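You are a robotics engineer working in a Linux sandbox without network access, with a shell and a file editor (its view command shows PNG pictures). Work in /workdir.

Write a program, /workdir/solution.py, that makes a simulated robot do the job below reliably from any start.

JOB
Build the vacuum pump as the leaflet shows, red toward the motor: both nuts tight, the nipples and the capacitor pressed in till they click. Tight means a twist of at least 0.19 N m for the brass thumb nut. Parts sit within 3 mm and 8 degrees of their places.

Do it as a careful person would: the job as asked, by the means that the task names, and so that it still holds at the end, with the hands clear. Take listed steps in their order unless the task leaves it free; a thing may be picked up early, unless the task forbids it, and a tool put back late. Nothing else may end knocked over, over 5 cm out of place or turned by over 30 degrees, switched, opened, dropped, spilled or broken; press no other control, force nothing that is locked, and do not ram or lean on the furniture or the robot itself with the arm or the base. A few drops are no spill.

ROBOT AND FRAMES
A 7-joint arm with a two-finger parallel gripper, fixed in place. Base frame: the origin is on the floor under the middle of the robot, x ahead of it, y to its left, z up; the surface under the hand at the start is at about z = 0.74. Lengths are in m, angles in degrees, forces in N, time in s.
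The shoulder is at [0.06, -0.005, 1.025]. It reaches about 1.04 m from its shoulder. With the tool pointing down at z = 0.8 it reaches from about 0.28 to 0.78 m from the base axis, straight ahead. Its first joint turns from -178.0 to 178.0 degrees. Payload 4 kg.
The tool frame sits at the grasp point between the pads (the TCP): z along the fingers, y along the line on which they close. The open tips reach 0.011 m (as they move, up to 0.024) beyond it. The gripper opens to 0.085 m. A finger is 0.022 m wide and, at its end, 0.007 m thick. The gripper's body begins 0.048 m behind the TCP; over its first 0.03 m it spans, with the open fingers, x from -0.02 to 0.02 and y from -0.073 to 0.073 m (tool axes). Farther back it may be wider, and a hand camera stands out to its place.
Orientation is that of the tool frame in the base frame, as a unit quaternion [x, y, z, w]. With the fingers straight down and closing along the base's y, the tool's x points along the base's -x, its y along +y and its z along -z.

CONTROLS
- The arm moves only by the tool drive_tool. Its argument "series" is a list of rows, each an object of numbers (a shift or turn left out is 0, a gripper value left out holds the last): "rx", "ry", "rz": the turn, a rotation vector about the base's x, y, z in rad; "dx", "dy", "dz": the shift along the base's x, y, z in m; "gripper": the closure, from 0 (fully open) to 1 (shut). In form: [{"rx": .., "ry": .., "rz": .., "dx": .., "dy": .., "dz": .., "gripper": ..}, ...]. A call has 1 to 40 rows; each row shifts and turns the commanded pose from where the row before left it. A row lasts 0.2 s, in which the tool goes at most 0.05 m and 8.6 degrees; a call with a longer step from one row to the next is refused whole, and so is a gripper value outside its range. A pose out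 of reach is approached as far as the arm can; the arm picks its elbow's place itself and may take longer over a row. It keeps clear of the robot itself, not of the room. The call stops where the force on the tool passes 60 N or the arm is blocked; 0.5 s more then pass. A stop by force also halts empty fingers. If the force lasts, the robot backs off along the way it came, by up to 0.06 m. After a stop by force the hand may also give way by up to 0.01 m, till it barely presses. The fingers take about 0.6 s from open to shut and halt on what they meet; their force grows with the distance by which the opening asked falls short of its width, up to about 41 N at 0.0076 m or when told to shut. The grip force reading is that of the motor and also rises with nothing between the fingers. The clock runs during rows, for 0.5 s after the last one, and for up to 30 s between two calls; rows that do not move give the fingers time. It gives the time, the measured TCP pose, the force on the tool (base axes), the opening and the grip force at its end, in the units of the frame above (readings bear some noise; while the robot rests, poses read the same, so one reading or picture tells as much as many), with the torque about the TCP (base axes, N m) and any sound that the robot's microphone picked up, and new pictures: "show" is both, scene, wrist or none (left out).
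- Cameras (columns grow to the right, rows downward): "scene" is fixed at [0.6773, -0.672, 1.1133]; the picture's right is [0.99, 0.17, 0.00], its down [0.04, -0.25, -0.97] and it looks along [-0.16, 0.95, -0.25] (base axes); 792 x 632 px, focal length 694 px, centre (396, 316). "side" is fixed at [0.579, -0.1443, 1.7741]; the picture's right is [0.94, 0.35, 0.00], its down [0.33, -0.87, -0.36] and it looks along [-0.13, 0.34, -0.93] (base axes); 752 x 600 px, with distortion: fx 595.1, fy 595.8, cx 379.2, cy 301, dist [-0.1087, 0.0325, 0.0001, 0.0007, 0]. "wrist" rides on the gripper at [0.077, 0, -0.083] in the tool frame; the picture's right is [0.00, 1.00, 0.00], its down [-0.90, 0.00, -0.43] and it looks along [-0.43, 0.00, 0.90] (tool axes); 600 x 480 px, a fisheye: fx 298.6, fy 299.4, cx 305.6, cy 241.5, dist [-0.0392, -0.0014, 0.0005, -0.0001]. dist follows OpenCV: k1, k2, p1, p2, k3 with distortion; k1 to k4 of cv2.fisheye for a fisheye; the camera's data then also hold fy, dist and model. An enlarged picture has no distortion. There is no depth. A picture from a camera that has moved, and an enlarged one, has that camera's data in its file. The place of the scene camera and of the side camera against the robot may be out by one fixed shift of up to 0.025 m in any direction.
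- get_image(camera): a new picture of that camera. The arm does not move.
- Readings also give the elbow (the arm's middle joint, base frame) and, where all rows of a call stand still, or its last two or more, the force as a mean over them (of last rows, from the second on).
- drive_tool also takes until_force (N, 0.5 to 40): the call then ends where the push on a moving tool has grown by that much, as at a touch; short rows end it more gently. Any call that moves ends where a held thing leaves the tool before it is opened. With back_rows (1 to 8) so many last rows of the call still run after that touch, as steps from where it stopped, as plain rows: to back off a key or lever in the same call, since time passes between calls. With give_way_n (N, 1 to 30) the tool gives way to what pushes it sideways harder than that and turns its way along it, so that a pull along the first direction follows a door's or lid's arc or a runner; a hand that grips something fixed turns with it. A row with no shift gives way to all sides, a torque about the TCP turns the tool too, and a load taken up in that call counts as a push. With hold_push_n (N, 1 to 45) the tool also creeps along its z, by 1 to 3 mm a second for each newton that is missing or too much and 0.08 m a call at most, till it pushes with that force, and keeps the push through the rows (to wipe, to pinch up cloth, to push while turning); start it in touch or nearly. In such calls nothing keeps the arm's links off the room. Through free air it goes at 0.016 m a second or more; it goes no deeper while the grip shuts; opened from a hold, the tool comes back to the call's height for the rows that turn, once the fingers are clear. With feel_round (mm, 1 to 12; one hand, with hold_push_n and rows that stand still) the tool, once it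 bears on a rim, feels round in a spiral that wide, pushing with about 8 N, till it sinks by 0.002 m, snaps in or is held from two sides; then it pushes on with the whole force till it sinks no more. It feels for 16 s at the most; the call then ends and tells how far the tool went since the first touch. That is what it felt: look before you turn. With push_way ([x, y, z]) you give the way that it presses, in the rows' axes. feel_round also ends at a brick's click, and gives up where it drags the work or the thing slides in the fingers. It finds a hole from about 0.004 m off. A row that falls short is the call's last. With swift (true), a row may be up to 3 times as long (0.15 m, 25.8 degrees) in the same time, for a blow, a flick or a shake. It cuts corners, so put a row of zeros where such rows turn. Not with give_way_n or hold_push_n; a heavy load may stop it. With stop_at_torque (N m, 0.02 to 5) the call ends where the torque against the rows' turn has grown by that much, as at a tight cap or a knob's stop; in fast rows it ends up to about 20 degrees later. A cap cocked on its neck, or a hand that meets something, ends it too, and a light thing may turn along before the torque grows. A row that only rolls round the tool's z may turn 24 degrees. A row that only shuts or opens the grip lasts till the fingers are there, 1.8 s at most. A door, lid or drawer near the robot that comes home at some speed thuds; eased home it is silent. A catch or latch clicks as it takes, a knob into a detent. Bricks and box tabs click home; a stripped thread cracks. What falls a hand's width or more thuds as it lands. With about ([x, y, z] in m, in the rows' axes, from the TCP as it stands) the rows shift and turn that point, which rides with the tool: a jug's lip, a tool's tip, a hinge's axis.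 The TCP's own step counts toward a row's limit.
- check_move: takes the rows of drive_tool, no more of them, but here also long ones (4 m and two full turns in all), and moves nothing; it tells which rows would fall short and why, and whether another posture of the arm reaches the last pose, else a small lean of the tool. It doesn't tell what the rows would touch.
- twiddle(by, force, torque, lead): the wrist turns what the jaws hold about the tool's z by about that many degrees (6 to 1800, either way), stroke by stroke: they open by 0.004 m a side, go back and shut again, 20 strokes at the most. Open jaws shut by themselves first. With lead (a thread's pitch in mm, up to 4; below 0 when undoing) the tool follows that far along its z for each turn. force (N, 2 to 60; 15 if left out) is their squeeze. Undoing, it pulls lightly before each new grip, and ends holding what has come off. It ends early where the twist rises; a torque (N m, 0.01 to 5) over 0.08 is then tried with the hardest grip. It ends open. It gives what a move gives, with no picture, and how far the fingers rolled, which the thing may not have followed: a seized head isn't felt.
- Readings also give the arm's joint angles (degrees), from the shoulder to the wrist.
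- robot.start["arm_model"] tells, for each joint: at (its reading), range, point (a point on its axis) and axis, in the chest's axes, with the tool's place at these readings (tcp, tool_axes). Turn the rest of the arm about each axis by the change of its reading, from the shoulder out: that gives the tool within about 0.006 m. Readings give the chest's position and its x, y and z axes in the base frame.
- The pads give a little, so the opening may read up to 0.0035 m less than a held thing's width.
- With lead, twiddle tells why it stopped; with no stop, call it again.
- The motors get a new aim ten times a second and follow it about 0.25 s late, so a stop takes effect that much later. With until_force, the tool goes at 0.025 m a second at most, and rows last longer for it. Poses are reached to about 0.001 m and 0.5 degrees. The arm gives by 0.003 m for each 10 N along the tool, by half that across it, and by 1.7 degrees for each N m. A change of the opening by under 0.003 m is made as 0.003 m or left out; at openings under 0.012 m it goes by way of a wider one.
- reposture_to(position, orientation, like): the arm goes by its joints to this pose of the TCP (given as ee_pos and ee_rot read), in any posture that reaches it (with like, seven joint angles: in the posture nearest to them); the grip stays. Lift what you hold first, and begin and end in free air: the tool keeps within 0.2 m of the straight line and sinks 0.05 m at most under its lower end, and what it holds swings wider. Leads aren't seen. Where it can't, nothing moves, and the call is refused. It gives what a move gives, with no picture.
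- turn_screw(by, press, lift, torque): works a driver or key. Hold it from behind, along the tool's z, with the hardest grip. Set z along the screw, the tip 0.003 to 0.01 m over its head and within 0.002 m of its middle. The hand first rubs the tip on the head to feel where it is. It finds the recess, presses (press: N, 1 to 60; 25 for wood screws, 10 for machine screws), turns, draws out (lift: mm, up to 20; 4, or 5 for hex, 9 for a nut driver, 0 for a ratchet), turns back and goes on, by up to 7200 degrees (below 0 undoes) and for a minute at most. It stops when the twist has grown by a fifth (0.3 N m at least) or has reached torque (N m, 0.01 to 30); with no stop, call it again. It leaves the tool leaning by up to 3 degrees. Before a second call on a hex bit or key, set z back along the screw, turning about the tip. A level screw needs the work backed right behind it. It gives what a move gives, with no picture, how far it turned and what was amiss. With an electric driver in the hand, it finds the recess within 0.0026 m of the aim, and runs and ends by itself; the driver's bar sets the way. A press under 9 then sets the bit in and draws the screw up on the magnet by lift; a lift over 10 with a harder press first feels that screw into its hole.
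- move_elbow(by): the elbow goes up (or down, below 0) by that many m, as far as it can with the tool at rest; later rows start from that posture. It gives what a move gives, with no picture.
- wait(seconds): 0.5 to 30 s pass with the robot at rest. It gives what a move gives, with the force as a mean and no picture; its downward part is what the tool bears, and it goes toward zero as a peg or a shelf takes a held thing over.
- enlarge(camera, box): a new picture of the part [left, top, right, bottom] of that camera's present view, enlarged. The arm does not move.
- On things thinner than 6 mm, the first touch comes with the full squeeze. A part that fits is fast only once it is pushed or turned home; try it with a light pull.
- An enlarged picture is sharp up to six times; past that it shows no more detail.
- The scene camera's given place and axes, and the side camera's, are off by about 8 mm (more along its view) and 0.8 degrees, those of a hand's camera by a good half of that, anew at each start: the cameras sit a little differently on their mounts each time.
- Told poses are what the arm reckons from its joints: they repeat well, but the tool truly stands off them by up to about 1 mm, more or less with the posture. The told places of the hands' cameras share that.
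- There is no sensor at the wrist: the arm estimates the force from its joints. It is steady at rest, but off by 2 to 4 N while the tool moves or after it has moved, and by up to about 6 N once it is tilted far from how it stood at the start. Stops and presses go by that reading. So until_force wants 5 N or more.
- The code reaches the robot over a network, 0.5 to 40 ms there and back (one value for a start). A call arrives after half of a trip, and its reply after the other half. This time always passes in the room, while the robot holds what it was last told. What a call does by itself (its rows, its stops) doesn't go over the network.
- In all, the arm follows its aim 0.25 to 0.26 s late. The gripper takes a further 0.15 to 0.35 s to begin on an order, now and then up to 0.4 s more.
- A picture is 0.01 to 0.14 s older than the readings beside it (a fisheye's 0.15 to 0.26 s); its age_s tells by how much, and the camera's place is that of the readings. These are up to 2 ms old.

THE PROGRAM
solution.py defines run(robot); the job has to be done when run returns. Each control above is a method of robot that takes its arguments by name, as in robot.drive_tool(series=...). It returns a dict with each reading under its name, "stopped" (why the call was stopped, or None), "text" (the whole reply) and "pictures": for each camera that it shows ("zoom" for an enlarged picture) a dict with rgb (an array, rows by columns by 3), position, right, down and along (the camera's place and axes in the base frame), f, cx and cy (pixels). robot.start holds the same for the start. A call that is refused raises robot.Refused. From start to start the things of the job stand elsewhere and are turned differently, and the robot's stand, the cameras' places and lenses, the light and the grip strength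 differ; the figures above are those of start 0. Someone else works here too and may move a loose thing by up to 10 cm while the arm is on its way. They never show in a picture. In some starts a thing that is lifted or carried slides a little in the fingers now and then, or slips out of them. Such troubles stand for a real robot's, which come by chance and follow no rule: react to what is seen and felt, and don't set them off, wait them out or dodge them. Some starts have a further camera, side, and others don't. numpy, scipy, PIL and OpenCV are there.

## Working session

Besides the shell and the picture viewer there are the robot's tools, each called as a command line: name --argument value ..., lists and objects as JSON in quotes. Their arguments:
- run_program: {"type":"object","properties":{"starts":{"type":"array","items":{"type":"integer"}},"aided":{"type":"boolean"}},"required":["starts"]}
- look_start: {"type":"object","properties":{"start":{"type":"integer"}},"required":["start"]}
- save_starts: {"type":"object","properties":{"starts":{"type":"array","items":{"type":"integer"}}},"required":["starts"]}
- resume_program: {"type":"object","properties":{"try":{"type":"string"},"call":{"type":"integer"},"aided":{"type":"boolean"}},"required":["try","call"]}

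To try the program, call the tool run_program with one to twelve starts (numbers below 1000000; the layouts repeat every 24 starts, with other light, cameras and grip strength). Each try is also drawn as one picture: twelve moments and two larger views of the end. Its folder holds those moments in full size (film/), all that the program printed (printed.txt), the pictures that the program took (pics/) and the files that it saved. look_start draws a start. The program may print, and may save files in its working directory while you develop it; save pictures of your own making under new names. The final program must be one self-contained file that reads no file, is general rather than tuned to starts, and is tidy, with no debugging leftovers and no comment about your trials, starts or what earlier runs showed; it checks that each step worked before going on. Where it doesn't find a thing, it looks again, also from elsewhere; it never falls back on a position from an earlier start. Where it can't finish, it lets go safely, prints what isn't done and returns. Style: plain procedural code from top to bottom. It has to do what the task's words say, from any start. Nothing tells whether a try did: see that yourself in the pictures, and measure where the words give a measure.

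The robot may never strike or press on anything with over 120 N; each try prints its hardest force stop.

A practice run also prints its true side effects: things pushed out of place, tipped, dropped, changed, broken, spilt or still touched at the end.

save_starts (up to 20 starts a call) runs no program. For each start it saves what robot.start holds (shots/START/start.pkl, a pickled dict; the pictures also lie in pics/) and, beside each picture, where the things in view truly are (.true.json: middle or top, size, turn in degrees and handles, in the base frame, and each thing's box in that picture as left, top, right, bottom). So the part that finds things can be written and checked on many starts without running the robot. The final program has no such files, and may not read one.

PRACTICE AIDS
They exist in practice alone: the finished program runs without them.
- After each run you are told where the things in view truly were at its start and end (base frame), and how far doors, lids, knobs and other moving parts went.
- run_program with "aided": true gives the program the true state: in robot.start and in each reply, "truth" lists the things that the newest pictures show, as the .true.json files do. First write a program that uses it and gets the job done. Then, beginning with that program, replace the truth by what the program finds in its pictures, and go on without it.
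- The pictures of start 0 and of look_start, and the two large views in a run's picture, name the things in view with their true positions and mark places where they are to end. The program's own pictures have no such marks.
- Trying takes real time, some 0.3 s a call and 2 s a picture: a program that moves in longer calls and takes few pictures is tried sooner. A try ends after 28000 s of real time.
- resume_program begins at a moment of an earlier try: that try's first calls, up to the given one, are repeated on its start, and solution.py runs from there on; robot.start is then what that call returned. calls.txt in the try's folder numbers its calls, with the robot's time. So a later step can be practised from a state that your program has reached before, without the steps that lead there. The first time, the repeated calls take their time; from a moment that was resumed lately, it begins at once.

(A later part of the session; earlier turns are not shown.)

```bash
cd /workdir && cat src/i_build.py src/e_travel.py
```

```text
# ---------------------------------------------------------------- putting parts in

# For each model: the part that takes it, and three heights over its place: where its foot enters that part,
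# below which it may be let go, and down to which the fingers lower it.
FITS = {"piston": ("body", 18, 14.5, 7), "diaphragm": ("body", 62, 3, 0), "chamber plate": ("body", 59, 3, 0),
        "valve plate": ("body", 47, 3, 0), "valve": ("valve plate", 6.5, 3, 0), "gasket": ("body", 37, 6, 3),
        "head": ("body", 35, 3, 0), "collar": ("body", 22, 3, 0), "nut": ("body", 13, 8.5, 5.5),
        "nipple": ("head", 8, 4, 0), "capacitor": ("body", 12.5, 10, 5)}
CLICKING = ("nipple", "capacitor")


def upright_hand(job, name, place):
    """The hand's turn over a place, in the pump's frame: it closes across the row of studs, or beside the motor."""
    hands = [hand_down(yaw) for yaw in ((90, 270) if name == "capacitor" else (0, 180))]
    outward = heading(apply(job["pump"], place) - job["shoulder"])
    return min(hands, key=lambda hand: abs(wrap(heading((job["pump"] @ hand)[:3, 0]) - outward)))


def tips_over(job, name, place, height, gap):
    """The tool pose that has the fingertips this high over a place."""
    return job["pump"] @ shift(*place) @ shift(z=height + tip_reach(gap)) @ upright_hand(job, name, place)


def seat_of(job, part, place):
    """The tool's pose, as seen from a place, in which the held part sits in that place."""
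    yaw = heading((upright_hand(job, part["name"], place) @ part["in_hand"])[:3, 0])
    if not part["model"]["round"]:
        yaw = 0 if part["name"] == "head" else 180 * round(yaw / 180)
    return turn("z", yaw) @ inverse(part["in_hand"])


def sight_pump(job, views, held=()):
    """Adds a picture of the whole pump to the views and measures the pump in them.

    If it has been pushed aside, it is noted at its new place, with all that is built on it.
    """
    body, before, others = MODELS["body"], job["pump"], built(job)[1:] + list(held)
    views.append(look(job, apply(before, (-25, 8, 60)), 105))
    starts, found = [(0.1, before)], []
    for yaw in sorted(range(-12, 13, 2), key=abs):
        starts += [(0, pose) for _, pose in slide(views[-1], body, before @ turn("z", yaw), 30, 0.5, 2, others)]
        for bonus, pose in starts[len(found):]:
            pose = fit(views, body, pose, (1, 1, 0.3, 0.05, 0.05, 0.1 if bonus else 1), (2, 1.2, 0.8, 0.5), others)
            found.append((edge_support(views, body, pose, others) + bonus, pose))
        support, pump = best_of(found, 1)[0]
        if support > 0.58:
            break
    log("   pump", [round(s, 2) for s, _ in found], six(inverse(before) @ pump))  # dev
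    note("pump", "body", views, pump, others)  # dev
    if support < 0.4:
        raise Setback("the pump does not show where it stood")
    if np.linalg.norm(pump[:2, 3] - before[:2, 3]) > 1.5 or angle(pump[:3, 0], before[:3, 0]) > 1.5:
        log("   SLID")  # dev
        set_pump(job, raised(pump, before[2, 3] - pump[2, 3]))
        for part in job["built"]:
            part["pose"] = job["pump"] @ inverse(before) @ part["pose"]
    return pump


def sight_place(job, part, place):
    """Measures the held part and its place in the same pictures. Gives the pose of the place."""
    host, views = FITS[PARTS[part["name"]][0]][0], [look_at_held(job, built(job))]
    if part["score"] < 0.4 or next_rest(part["model"], part["in_hand"], 9) is not None:
        raise Setback("it has turned in the fingers")
    held = [(part["model"], job["tool"] @ part["in_hand"])]
    pump = sight_pump(job, views, held)
    if host == "body":
        return pump @ shift(*place)
    host = next(other for other in job["built"] if other["name"] == host)
    pose = fit(views, host["model"], pump @ inverse(job["pump"]) @ host["pose"], (1, 1, 0.05, 0.01, 0.01, 1),
               (1.5, 1, 0.6, 0.4), built(job, host) + held)
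    log("   host", edge_support(views, host["model"], pose, built(job, host) + held), six(inverse(pump) @ pose))  # dev
    note("host", host["name"], views, pose, built(job, host) + held)  # dev
    return pose @ shift(*np.subtract(place, dict(STEPS)[host["name"]]))


def settle(job, tool):
    """Comes down onto a pose, again if the arm ends beside it. Gives the shift to add to further aims."""
    trim = np.eye(4)
    move(job, tool, step=4)
    for _ in range(3):
        miss = (tool[:3, 3] - job["tool"][:3, 3]) * (1, 1, 0)
        log("   settle", six(inverse(tool) @ job["tool"]))  # dev
        if np.linalg.norm(miss) < 0.45:
            break
        trim = pose_of(0.8 * miss) @ trim
        move(job, raised(trim @ tool, 4), trim @ tool, step=4)
    return trim


def lower_in(job, part, place):
    """Lowers the held part into its place. Where it catches, it is lifted and aimed anew."""
    _, entry, held, rest = FITS[PARTS[part["name"]][0]]
    for aside in [(0, 0), (0, 0), (0.8, 0), (-0.8, 0), (0, 0.8), (0, -0.8)]:
        travel(job, raised(job["pump"] @ shift(*place) @ seat_of(job, part, place), entry + 10))
        goal = sight_place(job, part, place) @ shift(*aside)
        seat = goal @ seat_of(job, part, place)
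        drop_over(job, raised(seat, entry + 4))  # dev
        seat = settle(job, raised(seat, entry + 2)) @ seat
        for force in (7, 8):
            short = feel_to(job, raised(seat, rest - 0.5), force)
            log("   down", six(inverse(goal) @ job["tool"] @ part["in_hand"])[:3], job["force"])  # dev
            if rest - 0.5 + short < held:
                return
        move(job, raised(seat, entry + 10), step=8)
    raise Setback("it does not go in")


def press(job, pushes):
    """Pushes along the fingers with each of these forces, until a click is heard; then eases off."""
    for push in pushes:
        if not job["clicked"]:
            call(job, "drive_tool", series=[{}] * 5, hold_push_n=min(push, 45))
            if push > 45:
                call(job, "drive_tool", series=[{"dz": -0.0001 * (push - 45)}] * 3)
            log("   press", push, job["tool"][2, 3] - job["pump"][2, 3], job["force"], job["clicked"])  # dev
    call(job, "drive_tool", series=[{}] * 3, hold_push_n=6)
    job["aim"] = job["tool"]


def put_in(job, part, place):
    """Puts the held part into its place and lets go of it."""
    job["clicked"] = False
    lower_in(job, part, place)
    if PARTS[part["name"]][0] in CLICKING:
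        press(job, [24])
    let_go(job)
    rise(job, 30)


def inspect(job, name, place):
    """The part that stands in a place, with its height over that place; None if none shows there."""
    model, entry = model_of(name), FITS[PARTS[name][0]][1]
    travel(job, tips_over(job, name, place, max(model["height"], entry) + 25, job["gap"]))
    view, axes = look(job, apply(job["pump"], place + model["middle"]), model["radius"] + 18), job["tool"][:3, :3]
    goal = sight_pump(job, [view]) @ shift(*place)
    found, others = [(0, goal)], built(job)
    for z, aside in product(np.arange(-2, entry, 2), (0, -1, 1)):
        if z < 15 or best_of(found, 1)[0][0] < 0.7:
            pose = pose_of(aside * axes[:, 1] + z * UP) @ goal
            pose = fit([view], model, pose, (0.15, 0.7, 2, 1, 0.5, 1), (1.5, 1, 0.6, 0.4), others, axes)
            # A fit that ends below the place has found the part underneath.
            if pose[2, 3] > goal[2, 3] - 3:
                found.append((edge_support([view], model, pose, others), pose))
    support, pose = best_of(found, 1)[0]
    part = dict(make_part(name, pose, support, [view]), height=pose[2, 3] - goal[2, 3])
    part["pose"] = job["pump"] @ shift(*place) @ inverse(goal) @ pose
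    log("   inspect", support, part["score"], six(inverse(goal) @ pose))  # dev
    note("seated", name, [view], pose, others)  # dev
    return part if part["score"] > (0.25 if job["clicked"] else 0.53) else None


def press_on(job, name, place, height):
    """Pushes a part that stands this high over its place down with the fingertips. Tells if they felt it.

    A nipple is pushed by its shoulder and kept straight by its barb.
    """
    model = model_of(name)
    nipple = model is MODELS["nipple"]
    level, gap = (20, 8) if nipple else (model["height"], 0 if name == "piston" else 7) if model["round"] else (0, 40)
    open_to(job, 24 if nipple else gap)
    settle(job, tips_over(job, name, place, height + model["height"] + 5, gap))
    if nipple:
        feel_to(job, raised(job["aim"], -15), 8)
        open_to(job, 0)
    lowest = tips_over(job, name, place, level - 6, gap)[2, 3]
    feel_to(job, raised(job["aim"], lowest - job["tool"][2, 3]), 10)
    felt = job["tool"][2, 3] > lowest + 2
    log("   pressed", job["tool"][2, 3] - tips_over(job, name, place, level, gap)[2, 3], job["force"], job["gap"])  # dev
    if felt and (PARTS[name][0] in CLICKING or name == "piston"):
        press(job, [20] if name == "piston" else [34, 45, 53])
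    if nipple:
        open_to(job, 24)
    rise(job, 30)
    open_to(job, 40)
    return felt


def tighten(job, part, place):
    """Runs a nut down its stud until the wrist feels a twist that is well over the one asked for."""
    open_to(job, 36)
    tool = tips_over(job, "nut", place, part["height"] + 6, 24.5)
    stop, rolled = "", 0
    if feel_to(job, settle(job, raised(tool, 14)) @ tool, 9, 5) < 3.5:
        for _ in range(7):
            free = 360 * (part["height"] + 1.5) - rolled
            torque = 0.3 if stop or free < -300 else 0.4
            reply = call(job, "twiddle", by=float(np.clip(free, 300, 1800)), lead=1.0, torque=torque)
            stop, rolled = reply["stopped"] or "", rolled + reply["fingers rolled"]
            log("   twiddle", rolled, reply["stopped"], job["tool"][2, 3] - tool[2, 3], job["force"])  # dev
            if stop and not ("strokes slip" in stop and torque > 0.3):
                break
        job["aim"] = job["tool"]
    rise(job, 30)
    if "rose to the torque" not in stop:
        raise Setback("it does not get tight")


def make_fast(job, part, place):
    """Brings a part that stands in its place all the way home, and checks it."""
    name = part["name"]
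    unclicked = PARTS[name][0] in CLICKING and not job["clicked"]
    if name == "nut":
        if SKIP_NUTS: job["built"].append(part); return  # dev
        tighten(job, part, place)
        part = inspect(job, name, place)
    elif unclicked or name == "piston" or part["height"] > 2.5:
        part = inspect(job, name, place) if press_on(job, name, place, part["height"]) else None
    if part is None:
        raise Setback("it has left its place")
    if not job["clicked"] and (unclicked or part["height"] > 3):
        job["loose"] += [] if name == "nut" else [part]
        raise Setback("it does not go home")
    part["pose"] = shift(*part["pose"][:2, 3], job["pump"][2, 3] + place[2]) @ turn("z", heading(part["pose"][:3, 0]))
    job["built"].append(part)


def feel_for_piston(job, place):
    """Gives the piston, pushed straight, if it has fallen into its bore; the empty bore looks too much like it."""
    for part in known(job, "piston"):
        aside = np.linalg.norm((middle_of(part) - apply(job["pump"], place))[:2])
        if part["score"] > 0.65 and (aside > 6 or angle(part["pose"][:3, 2], UP) > 35):
            return None
    travel(job, tips_over(job, "piston", place, 60, job["gap"]))
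    part = inspect(job, "piston", place) if press_on(job, "piston", place, 25) else None
    if part is not None:
        job["loose"] = [other for other in job["loose"] if other["name"] != "piston"]
    return part


def recover(job, name, place):
    """After a setback: empties the hand and looks for what it has lost. Gives the part if it stands in its place."""
    if job["held"] is not None:
        put_down(job)
        open_to(job, 85)
        travel(job, tips_over(job, "head", (0, 0, STUD_TOP), 60, 85))
        sight_pump(job, [])
    goal = apply(job["pump"], place)
    if name in missing(job):
        move(job, raised(job["aim"], 30), until_force=15)
        open_to(job, 60)
        if np.linalg.norm((job["last held"] - goal)[:2]) > 40:
            look_round(job, job["last held"], name)
    part = inspect(job, name, place) if name in missing(job) and name != "piston" else None
    if part is None and name in missing(job):
        look_round(job, goal, name)
    return feel_for_piston(job, place) if name == "piston" else part


def build_step(job, name, place):
    """One step of the leaflet, tried again after each setback."""
    job["clicked"], job["last held"] = False, apply(job["pump"], place)
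    if PROBE and name == "valve plate": open_to(job, 60); log(" EMPTY", name); inspect(job, name, place)  # dev
    overturn(job, name)  # dev
    for attempt in range(12):
        try:
            part = recover(job, name, place) if attempt else None
            if part is None:
                put_in(job, fetch(job, name), place)
                part = inspect(job, name, place)
            if part is None:
                raise Setback("it does not show in its place")
            make_fast(job, part, place)
            return
        except Setback as setback:
            log(" SETBACK", name, setback)  # dev
            dump(job, "setback%d_%d" % (len(job["built"]), attempt))  # dev
            print(f"{name}: {setback}")
    raise Setback(f"the {name} could not be fitted")


def stand_clear(job):
    """Sets down what the hand still holds and takes the hand up, away from the pump."""
    for _ in range(3):
        try:
            if job["held"] is not None:
                put_down(job)
            travel(job, ready_pose(job))
            return
        except Setback as setback:
            print(f"Clearing the hand: {setback}")


def run(robot):
    job = start_job(robot)
    try:
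        find_bench(job)
        log(six(job["pump"]), six(job["mount"]), six(inverse(job["pump"]) @ job["fixed"][2][1]))  # dev
        for name, place in STEPS:
            dump(job, "job%d" % len(job["built"])); log("STEP", len(job["built"]), name)  # dev
            build_step(job, name, place)
    except Setback as setback:
        print(f"Stopped: {setback}.")
    stand_clear(job)
    left = [name for name, _ in STEPS[len(job["built"]):]]
    print("Not done: " + ", ".join(left) if left else "The pump is built.")
# ---------------------------------------------------------------- keeping clear of things

def distance_to(model, pose, points):
    """The least distance of the points from the model, holes not counted; at most 50."""
    points = apply(inverse(pose), points)
    points = points[np.linalg.norm(points - model["middle"], axis=1) < model["radius"] + 60]
    least = 50.0
    for shape in model["shapes"]:
        if len(points) and not shape["cut"]:
            local = points if shape["frame"] is None else apply(inverse(shape["frame"]), points)
            radii, heights = shape["profile"][:, :1], shape["profile"][:, 1:2]
            out = core_distance(shape, local) - np.maximum(radii[1:], radii[:-1])
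            over = np.maximum(heights[:-1] - local[:, 2], local[:, 2] - heights[1:])
            gaps = np.where((out > 0) & (over > 0), np.hypot(out, over), np.maximum(out, over))
            least = min(least, gaps.min())
    return least


def built(job, without=None):
    """The pump as far as it is built, as (model, pose) pairs."""
    return [job["fixed"][0]] + [(part["model"], part["pose"]) for part in job["built"] if part is not without]


def obstacles(job, without=None):
    """Every known thing as a (model, pose) pair."""
    parts = [part for part in job["loose"] + job["built"] if part is not without]
    return job["fixed"] + [(part["model"], part["pose"]) for part in parts]


def clearance(things, tool, points):
    world = apply(tool, points)
    low, high = world.min(axis=0), world.max(axis=0)
    return min([distance_to(model, pose, world) for model, pose in things
                if np.linalg.norm(pose[:3, 3] - np.clip(pose[:3, 3], low, high)) < 2 * model["radius"] + 25] + [50.0])


def raised(pose, height):
    return shift(z=height) @ pose


def carried_points(job):
    """The hand's points, with those of the part that it holds."""
    part = job["held"]
    points = hand_points(job["gap"])
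    return points if part is None else np.vstack([points, apply(part["in_hand"], model_points(part["model"]))])


def reposture(job, tool):
    call(job, "reposture_to", position=(tool[:3, 3] / 1000).tolist(), like=posture(job, tool).tolist(),
         orientation=Rotation.from_matrix(tool[:3, :3]).as_quat().tolist())
    job["aim"], job["still"] = tool, False


def route(job, goal):
    """Poses that swing the arm by its joints to the goal, lifted over whatever is in the way. A part is carried low."""
    start, things, points = job["aim"], obstacles(job), carried_points(job)
    first, last = posture(job, start), posture(job, goal)
    if last is None:
        raise Setback("a place is out of reach")
    first = job["joints"] if first is None else first
    count = int(max(np.abs(last - first).max() / 7, np.linalg.norm(goal[:3, 3] - start[:3, 3]) / 28)) + 2
    path = [start] + [forward(job, joints)[0] for joints in np.linspace(first, last, count)[1:-1]] + [goal]
    heights = np.linspace(start[2, 3], goal[2, 3], count)
    if job["held"] is not None:
        heights[1:-1] = heights.min()
    for index, tool in enumerate(path):
        while clearance(things, raised(tool, heights[index] - tool[2, 3]), points) < 14:
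            heights[index] += 12
    heights = np.minimum(np.maximum.accumulate(heights), np.maximum.accumulate(heights[::-1])[::-1])
    heights = np.max([heights, np.r_[heights[1:], 0] - 12, np.r_[0, heights[:-1]] - 12], axis=0)
    return [raised(tool, height - tool[2, 3]) for tool, height in zip(path, heights)] + [goal]


def try_travel(job, goal):
    """Takes the hand to a pose in free air. If the arm has wound itself up, it starts afresh from high above."""
    for _ in range(3):
        stopped = move(job, *route(job, goal), step=45 if job["held"] is None else 20)
        if abs(job["joints"][2]) > 30:
            call(job, "move_elbow", by=0.2)
        if stopped or job["joints"][5] < 0:
            log("   UNWIND", job["joints"], posture(job, goal))  # dev
            move(job, raised(job["aim"], 60), until_force=15)
            move(job, *route(job, ready_pose(job)), step=45)
            reposture(job, ready_pose(job))
        elif arrived(job, goal):
            job["aim"] = raised(goal, job["tool"][2, 3] - goal[2, 3])
            return True
        else:
            log("   OFF", six(inverse(goal) @ job["tool"]), job["joints"])  # dev
            job["aim"] = job["tool"]
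    return False


def travel(job, goal):
    if not try_travel(job, goal):
        raise Setback("the arm did not get there")


def arrived(job, goal):
    return (np.linalg.norm(goal[:3, 3] - job["tool"][:3, 3]) < 3
            and np.linalg.norm(rotation_between(job["tool"], goal)) < 0.04)


def ready_pose(job):
    """A pose high over the bench, in the direction in which the arm stands."""
    outward = heading(job["tool"][:3, 3] - job["shoulder"])
    return shift(*job["shoulder"][:2], TABLE + 370) @ turn("z", outward) @ shift(470) @ hand_down(0, 25)
```

```bash
cd /workdir && cat src/g_search.py
```

```text
# ---------------------------------------------------------------- finding the loose parts

def model_of(name):
    return MODELS[PARTS[name][0]]


def middle_of(part):
    return apply(part["pose"], part["model"]["middle"])


def ground(job, point):
    """The height of the highest flat thing under a point: the table, the board, or a plate of the pump."""
    local = apply(inverse(job["pump"]), point)
    levels = [(shape, 0) for shape in (BASE_PLATE, MODELS["body"]["shapes"][1])]
    levels += [(model_of(name)["shapes"][0], place[2]) for name, place in STEPS[:len(job["built"])]
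               if not model_of(name)["round"]]
    tops = [foot + shape["profile"][-1, 1] for shape, foot in levels
            if core_distance(shape, local) < shape["profile"][-1, 0] + 1]
    lowest = 0 if core_distance(BOARD, apply(inverse(job["bench"]), point)) < 1.5 else -10
    return job["pump"][2, 3] + max([lowest] + [top for top in tops if top < max(local[2], 11)])


def resting(model, place, yaw, tilt):
    """The pose of a part that rests at this tilt with its middle over a place."""
    pose = turn("z", yaw) @ turn("y", tilt) @ shift(*-model["middle"])
    return pose_of(place) @ raised(pose, -apply(pose, model_points(model))[:, 2].min())


def turned(model, pose, spin):
    """The pose after a turn about the part's middle, in the part's axes."""
    return pose @ shift(*model["middle"]) @ spin @ shift(*-model["middle"])


def plan_view(job, view):
    """The picture as seen straight down from the same place, at 0.6 mm to the pixel on the board."""
    eye, height, size = view["camera"][:3, 3], job["pump"][2, 3] + 8, len(view["rgb"])
    camera = pose_of(eye) @ turn("z", heading(view["camera"][:3, 0])) @ turn("x", 180)
    corners = apply(inverse(camera), on_level(view, size * np.array([(0, 0), (1, 0), (0, 1), (1, 1)]), height))[:, :2]
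    middle = apply(inverse(camera), on_level(view, (size / 2, size / 2), height))[:2]
    corners = np.clip(corners, middle - 200, middle + 200) / 0.6
    plan = {"camera": camera, "f": (eye[2] - height) / 0.6, "centre": -corners.min(axis=0), "grain": view["grain"],
            "height": height}
    places = on_level(plan, np.dstack(np.meshgrid(*map(np.arange, 6 * np.ceil(np.ptp(corners, axis=0) / 6)))), height)
    pixels = project(view, places)
    plan["rgb"], plan["tone"] = sample(view["rgb"], pixels), sample(view["tone"], pixels)
    plan["open"] = (((pixels > 0) & (pixels < size)).all(axis=2)
                    & (core_distance(TABLE_TOP, apply(inverse(job["bench"]), places)) < 15)).astype(np.uint8)
    plan["unknown"] = plan["open"].copy()
    for finger in finger_boxes(view["gap"]):
        cover(plan, apply(view["tool"], box_points([finger], 100)))
    return plan


def plan_pixels(plan, points):
    return np.round(np.clip(project(plan, points), -9000, 9000)).astype(np.int32)


def cover(plan, points):
    """Takes the patch that the points span off the plan."""
    patch = cv2.convexHull(plan_pixels(plan, points))
    cv2.fillConvexPoly(plan["open"], patch, 0)
    cv2.fillConvexPoly(plan["unknown"], patch, 0)
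    cv2.polylines(plan["unknown"], [patch], True, 0, 6)


def blank_out(plans, things):
    """Takes known things off the plans; of low and wide ones, on which a part may lie, only the edges."""
    for plan, (model, pose) in product(plans, things):
        for shape in model["shapes"]:
            frame = pose if shape["frame"] is None else pose @ shape["frame"]
            rings = [apply(frame, ring(shape, r + model["play"], z, 4)[0]) for r, z, _ in shape["profile"]]
            if shape["cut"] or (shape["core"].min() > 10 and rings[-1][:, 2].max() < TABLE + 45):
                cv2.polylines(plan["unknown"], [plan_pixels(plan, points) for points in rings], True, 0, 6)
            else:
                cover(plan, np.vstack(rings))


def plans_of(job, views):
    plans = [plan_view(job, view) for view in views]
    blank_out(plans, obstacles(job))
    return plans


def likely_places(plan, model, colour, tilt):
    """Where the part's outline from above lies best on the plan, as (score, place, yaw)."""
    shrink = 2 if model["round"] else 3
    side = int(model["radius"] / 0.6)
    coloured = cv2.blur(colour_map(plan, colour).astype(np.float32), (side, side)) > 0.15
    gate = (plan["open"] & coloured)[::shrink, ::shrink]
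    if not gate.any():
        return []
    left, top, width, height = cv2.boundingRect(gate)
    maps, pose = edge_maps(plan, shrink), resting(model, (0, 0, 0), 0, tilt)
    points, tangents, _ = outline(model, apply(inverse(pose), (0, 0, 400)))
    every = max(1, len(points) // 80)
    points, normals = apply(pose, points[::every]), np.cross(tangents[::every] @ pose[:3, :3].T, UP)
    yaws = range(0, 180, 5) if not model["round"] else range(0, 360, 10) if tilt % 180 else [0]
    spins = [(inverse(plan["camera"]) @ turn("z", yaw))[:2, :3].T for yaw in yaws]
    scores = np.array([match(maps, points @ spin / 0.6 / shrink + (left, top), normals @ spin, (height, width))
                       for spin in spins])
    best = peaks(scores.max(axis=0) * gate[top:top + height, left:left + width], 4, model["radius"] / 0.6 / shrink)
    return [(score, on_level(plan, ((u + left) * shrink, (v + top) * shrink), plan["height"]),
             yaws[scores[:, v, u].argmax()]) for score, (u, v) in best if score > 0.2]


def things_near(job, model, pose):
    """The known things that may hide some of a part."""
    parts = [part for part in job["loose"]
             if np.linalg.norm(middle_of(part) - pose[:3, 3]) < part["model"]["radius"] + model["radius"] + 15]
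    things = [(BENCH, raised(job["bench"], -1.5))]
    if np.linalg.norm(pose[:3, 3] - job["pump"][:3, 3]) < 170:
        parts += [part for part in job["built"] if not part["model"]["round"]]
        things += job["fixed"][:1]
    return things + [(part["model"], part["pose"]) for part in parts]


def sweep(views, model, poses, within, others):
    """Shifts poses with one middle to where the outline lies best on all the pictures. Gives (score, pose) pairs."""
    middle, cell = apply(poses[0], model["middle"]), max(0.6, model["radius"] / 40)
    level = np.arange(-within, within, cell)
    shifts = np.stack(np.meshgrid(level, level, np.arange(-12, 22, 1.5)), -1).reshape(len(level), -1, 3)
    moves = [np.float32(project(view, middle + shifts) - project(view, middle)) for view in views]
    found = []
    for pose in poses:
        total = 0.03 * (shifts[..., 2] == 0)
        for view, moved in zip(views, moves):
            scores, shrink = shift_scores(view, model, pose, within + 14, cell, others)
            scores = scores + cv2.dilate(scores, np.ones((3, 3)))
            total += sample(scores, moved / shrink + len(scores) // 2) / (2 * len(views))
        found.append((total.max(), pose_of(shifts.reshape(-1, 3)[total.argmax()]) @ pose))
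    return found


def likelihood(views, model, pose, others):
    """The edge support of a pose, lessened if the pictures show little of it; 0 if it lies inside another thing."""
    for other, place in others:
        if inside(other["shapes"], apply(inverse(place) @ pose, model_points(model)), 1.5).mean() > 0.1:
            return 0.0
    seen = sum(share_in_sight(view, model, pose, others) for view in views)
    return edge_support(views, model, pose, others) * min(1, seen / 1.3)


def pin_down(job, views, name, pose, within):
    """Fits a part that lies near a pose. Gives the part with a score from 0 to 1."""
    model, tilts = model_of(name), PARTS[name][2]
    others = things_near(job, model, pose)
    corners = apply(raised(pose, 4), model_points(model)[::5])
    views = [view for view in views if in_sight(view, corners, others).mean() > 0.45]
    if not model["round"]:
        spins = [turn("x", roll) @ turn("y", pitch) for roll, pitch in [(0, 0), (-13, 0), (13, 0), (0, -9), (0, 9)]]
    elif abs(pose[2, 2]) > 0.8:
        spins = [np.eye(4)] + [turn("z", way) @ turn("x", 22) for way in range(0, 360, 90)]
    else:
        spins = [twist(np.r_[0, 0, 0, pose[2, :3] * np.radians(yaw)]) for yaw in range(0, 360, 12)]
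    reaches = (2, 1.2, 0.8, 0.5) if model["round"] else (4, 3, 2, 1.2, 0.7)
    found = []
    for _, guess in best_of(sweep(views, model, [turned(model, pose, spin) for spin in spins], within, others), 2):
        free = fit(views, model, guess, (3, 3, 3, 8, 8, 8), reaches, others)
        tilt = min(tilts, key=lambda rest: abs(rest - angle(free[:3, 2], UP)))
        middle = apply(free, model["middle"])
        flat = resting(model, (*middle[:2], ground(job, middle)), heading(free[:3, 2 if tilt % 180 else 0]), tilt)
        flat = fit(views, model, flat, (3, 3, 0.05, 0.01, 0.01, 8), reaches, others)
        found += [(likelihood(views, model, free, others), free), (1.08 * likelihood(views, model, flat, others), flat)]
    support, pose = best_of(found, 1)[0]
    if not model["round"]:
        # All plates have the same rim and stud holes. Their further shapes tell them apart, where these show.
        plain = abs(pose[2, 2]) < 0.3 or (name == "diaphragm" and pose[2, 2] < 0)
        support *= np.clip(edge_support(views, model, pose, others, first_shape=3) / 0.6, 0.78 * plain, 1)
    if model["round"] and any(np.linalg.norm(middle_of(part) - apply(pose, model["middle"])) < 10.7
                              for part in job["loose"] + job["built"] if part["model"]["round"]):
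        support = 0.0
    if name == "head" and views and port_colours(views, pose) < 0:
        pose = pose @ turn("z", 180)
    if model is MODELS["valve"] and dot_on_top(views, pose) < 0:
        pose = turned(model, pose, turn("x", 180))
    return make_part(name, pose, support, views)


def make_part(name, pose, support, views):
    """A part as the pictures show it; its score counts its edges and its colour."""
    model = model_of(name)
    share = max([0] + [colour_share(view, apply(pose, model_points(model)), PARTS[name][1]) for view in views])
    part = {"name": name, "model": model, "pose": pose, "score": support * min(1, share / 0.4)}
    part["views"] = views  # dev
    return part


def dot_on_top(views, pose):
    """Above 0 if the valve's dark dot is on the end that the pose has on top."""
    votes = 0
    for view, (height, sign) in product(views, [(15, 1), (0, -1)]):
        dot = apply(pose, ring(solid([(2, height)]), 2, height, 1)[0])
        if angle(sign * pose[:3, 2], view["camera"][:3, 3] - dot[0]) < 72:
            votes += sign * (colour_share(view, dot, "grey") - 0.2)
    return votes


def port_colours(views, pose):
    """Near 1 if the head's red port is on its -x side, near -1 if it is on the other."""
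    ports = [apply(pose, ring(solid([(9, 21)], (x, 0)), 9, 21, 3)[0]) for x in (-PORT, PORT)]
    return np.mean([sign * (colour_share(view, port, "red") - colour_share(view, port, "blue"))
                    for view in views for sign, port in zip((1, -1), ports)])


def missing(job):
    """The names of the parts whose places are not known, the largest first."""
    names = [name for name, _ in STEPS]
    for part in job["loose"] + job["built"]:
        names.remove(part["name"])
    return sorted(names, key=lambda name: -model_of(name)["radius"])


def trust(job, name, point):
    """Less than 1 where a closer look has shown that the part is not."""
    return 0.6 ** sum(name == other and np.linalg.norm(point[:2] - place[:2]) < 12
                      for other, place in job["false finds"])


def candidates(job, views, plans, name, tilts):
    """Fits a part to its likeliest places at each of the tilts. Gives (score, part) pairs."""
    model, tried, found = model_of(name), [], []
    for count, tilt in enumerate(tilts):
        guesses = [(score * trust(job, name, place), place, yaw) for plan in plans
                   for score, place, yaw in likely_places(plan, model, PARTS[name][1], tilt)]
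        for _, place, yaw in best_of(guesses, 40):
            if len(tried) == 4 + 3 * count or any(score > 0.85 for score, _ in found):
                break
            if all(np.linalg.norm(place - other) > 9 for other in tried):
                tried.append(place)
                for rest in tilts:
                    part = pin_down(job, views, name, resting(model, (*place[:2], ground(job, place)), yaw, rest), 12)
                    found.append((part["score"] * trust(job, name, middle_of(part)), part))
    return found


def search(job, views, least=0.45):
    """Looks for the missing parts in the pictures and notes those that it finds, the plain cases first."""
    plans = plans_of(job, views)
    for rests, enough in ((1, max(least, 0.6)), (None, least)):
        for name in missing(job):
            score, part = best_of(candidates(job, views, plans, name, PARTS[name][2][:rests]) + [(0, None)], 1)[0]
            if score > enough:
                job["loose"].append(part)
                blank_out(plans, [(part["model"], part["pose"])])


def all_turns(model):
    """Turns of a part, 18 degrees apart; a plate is also spun in steps of 9."""
    yaws = [0] if model["round"] else range(0, 180, 9)
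    turns = [turn("z", way) @ turn("y", tilt) @ turn("z", yaw) for tilt in range(0, 181, 18)
             for way in np.linspace(0, 360, int(19 * np.sin(np.radians(tilt))) + 1, endpoint=False) for yaw in yaws]
    if model["round"]:
        return turns
    on_edge = [turn("z", way) @ turn("x", roll) for way, roll in product(range(0, 360, 6), (72, 90, 108, 126))]
    return [spin for spin in turns if not -0.9 < spin[2, 2] < 0.5] + on_edge


def unexplained(job, view, colour):
    """The view with only such edges as border on the colour and belong to no known thing."""
    unknown = cv2.dilate(colour_map(view, colour).astype(np.uint8), np.ones((9, 9), np.uint8))
    for model, pose in obstacles(job):
        points, tangents, _ = edges_in_view(view, model, pose)
        dashes = points[:, None] + tangents[:, None] * model["step"] * np.array([[-0.6], [0.6]])
        cv2.polylines(unknown, list(plan_pixels(view, apply(pose, dashes))), False, 0, 5)
    return dict(view, unknown=unknown, maps={})


def best_place(views, model, pose):
    """Shifts a pose far and wide, and a little up and down, to where most of the pictures show its outline."""
    middle, maps, points = apply(pose, model["middle"]), [], []
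    for view in views:
        scores, shrink = shift_scores(view, model, pose, 135, max(0.8, model["radius"] / 30), ())
        corner = project(view, middle) - len(scores) // 2 * shrink
        maps.append((view, cv2.dilate(scores, np.ones((3, 3))), corner, shrink))
        points += [on_level(view, corner + place * shrink, middle[2] + np.arange(-18, 19, 2)[:, None])
                   for _, place in peaks(scores, 3, 8)]
    points, eye = np.vstack(points), np.mean([view["camera"][:3, 3] for view in views], axis=0)
    scores = [sample(scores, (project(view, points[None]) - corner) / shrink)[0]
              for view, scores, corner, shrink in maps]
    total = np.sort(scores, axis=0)[-3:].mean(axis=0)
    best = points[total.argmax()]
    return total.max(), pose_of(best) @ tipping(middle - eye, best - eye) @ pose_of(-middle) @ pose


def odd_candidates(job, views, name, near):
    """Fits a part that may lean on something or lie on the pump, round a point and about level with it."""
    model, tried, found = model_of(name), [], []
    views = [view for view in views if in_sight(view, near[None])[0]]
    sifted = [unexplained(job, view, PARTS[name][1]) for view in views]
    guesses = [best_place(sifted, model, pose_of(near) @ spin @ shift(*-model["middle"]))
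               for spin in all_turns(model) if views]
    for _, pose in best_of(guesses, 400):
        middle = apply(pose, model["middle"])
        if len(tried) < 16 and sum(np.linalg.norm(middle - other) < 12 for other in tried) < 4:
            tried.append(middle)
            pose = fit(views, model, pose, (4, 4, 6, 12, 12, 12), (2.5, 2, 1.5, 1) if model["round"] else (5, 4, 3, 2))
            part = pin_down(job, views, name, pose, 4)
            found.append((part["score"] * trust(job, name, middle_of(part)), part))
    return found


def search_any_pose(job, views, name, points):
    """Looks for one part round each of the points, however it may lie, and notes it if it is found."""
    found = candidates(job, views, plans_of(job, views), name, PARTS[name][2])
    found += [entry for point in points for entry in odd_candidates(job, views, name, point)]
    job["loose"] += [part for score, part in best_of(found, 1) if score > 0.45]
    for score, part in best_of(found, 1): log(" ONPUMP", score, six(inverse(job["pump"]) @ part["pose"]))  # dev


def known(job, name):
    return [part for part in job["loose"] if part["name"] == name]


def survey(job, wanted):
    """Looks over the whole table, each time from other places, with the fingers out of the way."""
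    views, points, back = [], [], heading(job["bench"][:3, 1])
    aside, spin, least = [(0, 0, 0.45), (60, 30, 0.38), (-60, -30, 0.3)][job["surveys"] % 3]
    stations = np.linspace(-430, 360, 6) + aside
    for x in stations if apply(inverse(job["bench"]), job["tool"][:3, 3])[0] < -35 else stations[::-1]:
        point = apply(job["bench"], (x, -120, 0))
        if view_from(job, point, back + spin + 0.3 * wrap(heading(point - job["shoulder"]) - back), 25, (0, 0, 400)):
            open_to(job, 85)
            points += [apply(job["bench"], (x, y, 0)) for y in (-110, 105)]
            views += [look(job, point, 165) for point in points[-2:]]
    job["loose"], job["surveys"] = [], job["surveys"] + 1
    search(job, views, least)
    if not known(job, wanted):
        search_any_pose(job, views, wanted, [point + 8 * UP for point in points])
    log(" SURVEY", missing(job), [round(part["score"], 2) for part in job["loose"]])  # dev


def look_twice(job, point, half, distance):
    """Pictures of a point from its left and its right, or else from where the pump does not hide it."""
    yaw, stations = heading(point - job["shoulder"]), []
    for pitch, side in product((25, 0, 45), (-1, 1)):
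        place = np.array([side / 3, -0.2, 1]) * distance
        ray = np.outer(range(20, 150, 8), unit((hand_down(yaw, pitch) @ job["camera"])[:3, :3] @ -place))
        stations.append((min(8, clearance(built(job), pose_of(point), ray)), pitch, place))
    return [look(job, point, half) for _, pitch, place in best_of(stations, 2)
            if view_from(job, point, yaw, pitch, place)]


def look_closely(job, part):
    """The part as close pictures show it, in whichever way it rests. If two leave doubt, two more are taken."""
    name, model, middle = part["name"], part["model"], middle_of(part)
    views = look_twice(job, middle, model["radius"] + 20, 210)
    seen = pin_down(job, views, name, part["pose"], 10)
    if seen["score"] < 0.8:
        found = candidates(job, views, plans_of(job, views), name, PARTS[name][2])
        seen = best_of(found + [(seen["score"], seen)], 1)[0][1]
    if seen["score"] < 0.65:
        seen = best_of(odd_candidates(job, views, name, middle) + [(seen["score"] + 0.05, seen)], 1)[0][1]
    log("   close", name, seen["score"], round(angle(seen["pose"][:3, 2], UP)))  # dev
    if 0.35 < seen["score"] < 0.7:
        middle, yaw = middle_of(seen), heading(middle - job["shoulder"])
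        views += [look(job, middle, model["radius"] + 20) for pitch, place in [(0, (0, -30, 210)), (40, (0, -80, 210))]
                  if view_from(job, middle, yaw, pitch, place)]
        seen = pin_down(job, views, name, seen["pose"], 6)
        log("   closer", name, seen["score"], round(angle(seen["pose"][:3, 2], UP)))  # dev
    note("found", name, views, seen["pose"])  # dev
    return seen


def forget(job, part):
    job["loose"] = [other for other in job["loose"] if other is not part]


def look_round(job, point, lost=None):
    """Looks for the missing parts round a point, near the pump also from behind it; for a lost one, in any pose."""
    point, yaw = np.r_[point[:2], job["pump"][2, 3]], heading(point - job["shoulder"])
    count = 4 if np.linalg.norm(point - job["pump"][:3, 3]) < 150 else 2
    views = [look(job, point, 150) for pitch, side in [(25, -1), (25, 1), (0, 1), (0, -1)][:count]
             if view_from(job, point, yaw, pitch, (110 * side, -70, 340))]
    search(job, views, 0.62 if lost else 0.45)
    if lost in missing(job):
        search_any_pose(job, views, lost, point + np.outer((12, 42, 72, 102)[:count], UP))
    log(" ROUND", missing(job))  # dev


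def confirm(job, part, least):
    """Measures how a known part lies now. If it has gone, looks round for it and gives None."""
    forget(job, part)
    seen = look_closely(job, part)
    if seen["score"] > least:
        job["loose"].append(seen)
        return seen
    if seen["score"] < 0.56:
        job["false finds"].append((part["name"], middle_of(part)))
    if max(part["score"], seen["score"]) >= 0.56:
        look_round(job, middle_of(part))
    return None


def nearest(parts, point):
    return sorted(parts, key=lambda part: np.linalg.norm(middle_of(part) - point))


def locate(job, name):
    """Finds a loose part of this name."""
    for least in (0.65, 0.62, 0.6, 0.56):
        if not known(job, name):
            survey(job, name)
        if not known(job, name):
            break
        part = confirm(job, nearest(known(job, name), job["tool"][:3, 3])[0], least)
        if part is not None:
            return part
    raise Setback("it is nowhere to be seen")
```

```bash
cd /workdir && grep -c "MAKE DRAG" runs/*/log.txt | grep -v ":0" ; grep -h "MAKE DRAG" runs/*/log.txt | awk '{print $6,$7}' | sed 's/\[.*//' | sort | uniq -c; cat dev/ev.sh dev/show.sh dev/ed.py dev/offline.py; ls runs | tail -20
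```

```text
runs/024_start30/log.txt:1
runs/025_start4/log.txt:4
runs/025_start59/log.txt:38
runs/041_start308/log.txt:1
runs/042_start296/log.txt:43
runs/042_start303/log.txt:1
      2 collar 
     68 gasket 
      1 piston 
     17 valve plate
for d in /workdir/runs/$1; do echo "== $(basename $d)"; sh /workdir/dev/show.sh $(basename $d) | grep -E "SETBACK|STOP|UNWIND|OFF|ROUND|SURVEY|MAKE|ONPUMP|SLID|CRASH|END|PRINT (Stop|Not|The|Clear)|Error|line [0-9]${2:+|$2}" | grep -v 'None | snap' | sed 's/\(SURVEY [^]]*]\).*/\1/' | cut -c1-${W:-170}; done
cat /workdir/runs/$1/log.txt | sed 's/  */ /g; s/; the commanded pose now lies.*got//; s/stopped in row//; s/the force on the tool changed by as much as was asked/force/; s/ c[0-9]* v/ v/; s/\[ /[/g; s/ \]/]/g'
def sub(f,a,b,n=1):
    f='/workdir/src/'+f
    s=open(f).read(); assert s.count(a)==n,(f,a,s.count(a))
    open(f,'w').write(s.replace(a,b))
def fn(f,name,new):
    """replace a top-level function"""
    import re
    f='/workdir/src/'+f; s=open(f).read()
    m=re.search(r'^def %s\(.*?(?=^\n\n\S|^\n\n\Z|\Z)'%name,s,re.S|re.M); assert m,name
    open(f,'w').write(s[:m.start()]+new.strip('\n')+'\n'+s[m.end():])
exec(open('/workdir/dev/lib.py').read())
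import re
np.set_printoptions(legacy='1.25',suppress=True)
def rel(job,p): return '%s %.2f t%d %s'%(p['name'],p['score'],angle(p['pose'][:3,2],UP),np.round(apply(inverse(job['pump']),middle_of(p)),1))
def zooms(r): return sorted(glob.glob('/workdir/runs/%s/pics/*_zoom.png'%r),key=lambda f:int(re.findall(r'(\d+)_zoom',f)[0]))
def rebuild(r):
    global look,view_from
    Z=iter(zooms(r)); job={'fixed':[],'mount':np.eye(4),'loose':[],'built':[],'held':None,'false finds':[],'shoulder':np.array([60,-5,1025.]),'tool':np.eye(4),'camera':CAM0}
    look=lambda job,*a: load_raw(next(Z),job['mount']); N=[int(re.findall(r'(\d+)_zoom',f)[0]) for f in zooms(r)]; first=[k for k in range(20) if N[k+1]==N[k]+1][0]; left=iter(range(1,99))
    view_from=lambda *a: next(left)<first
    measure_bench(job); job['V']=[look(job) for _ in range(12)]; search(job,job['V']); return job
def pic(r,job,n,gap=85): return load_raw('/workdir/runs/%s/pics/%03d_zoom.png'%(r,n),job['mount'],gap=gap)
040_start307
040_start308
040_start309
041_start25
041_start296
041_start303
041_start308
041_start4
041_start59
042_start25
042_start296
042_start303
042_start308
042_start4
042_start59
043_start299
043_start305
043_start307
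044_start299
044_start307
```

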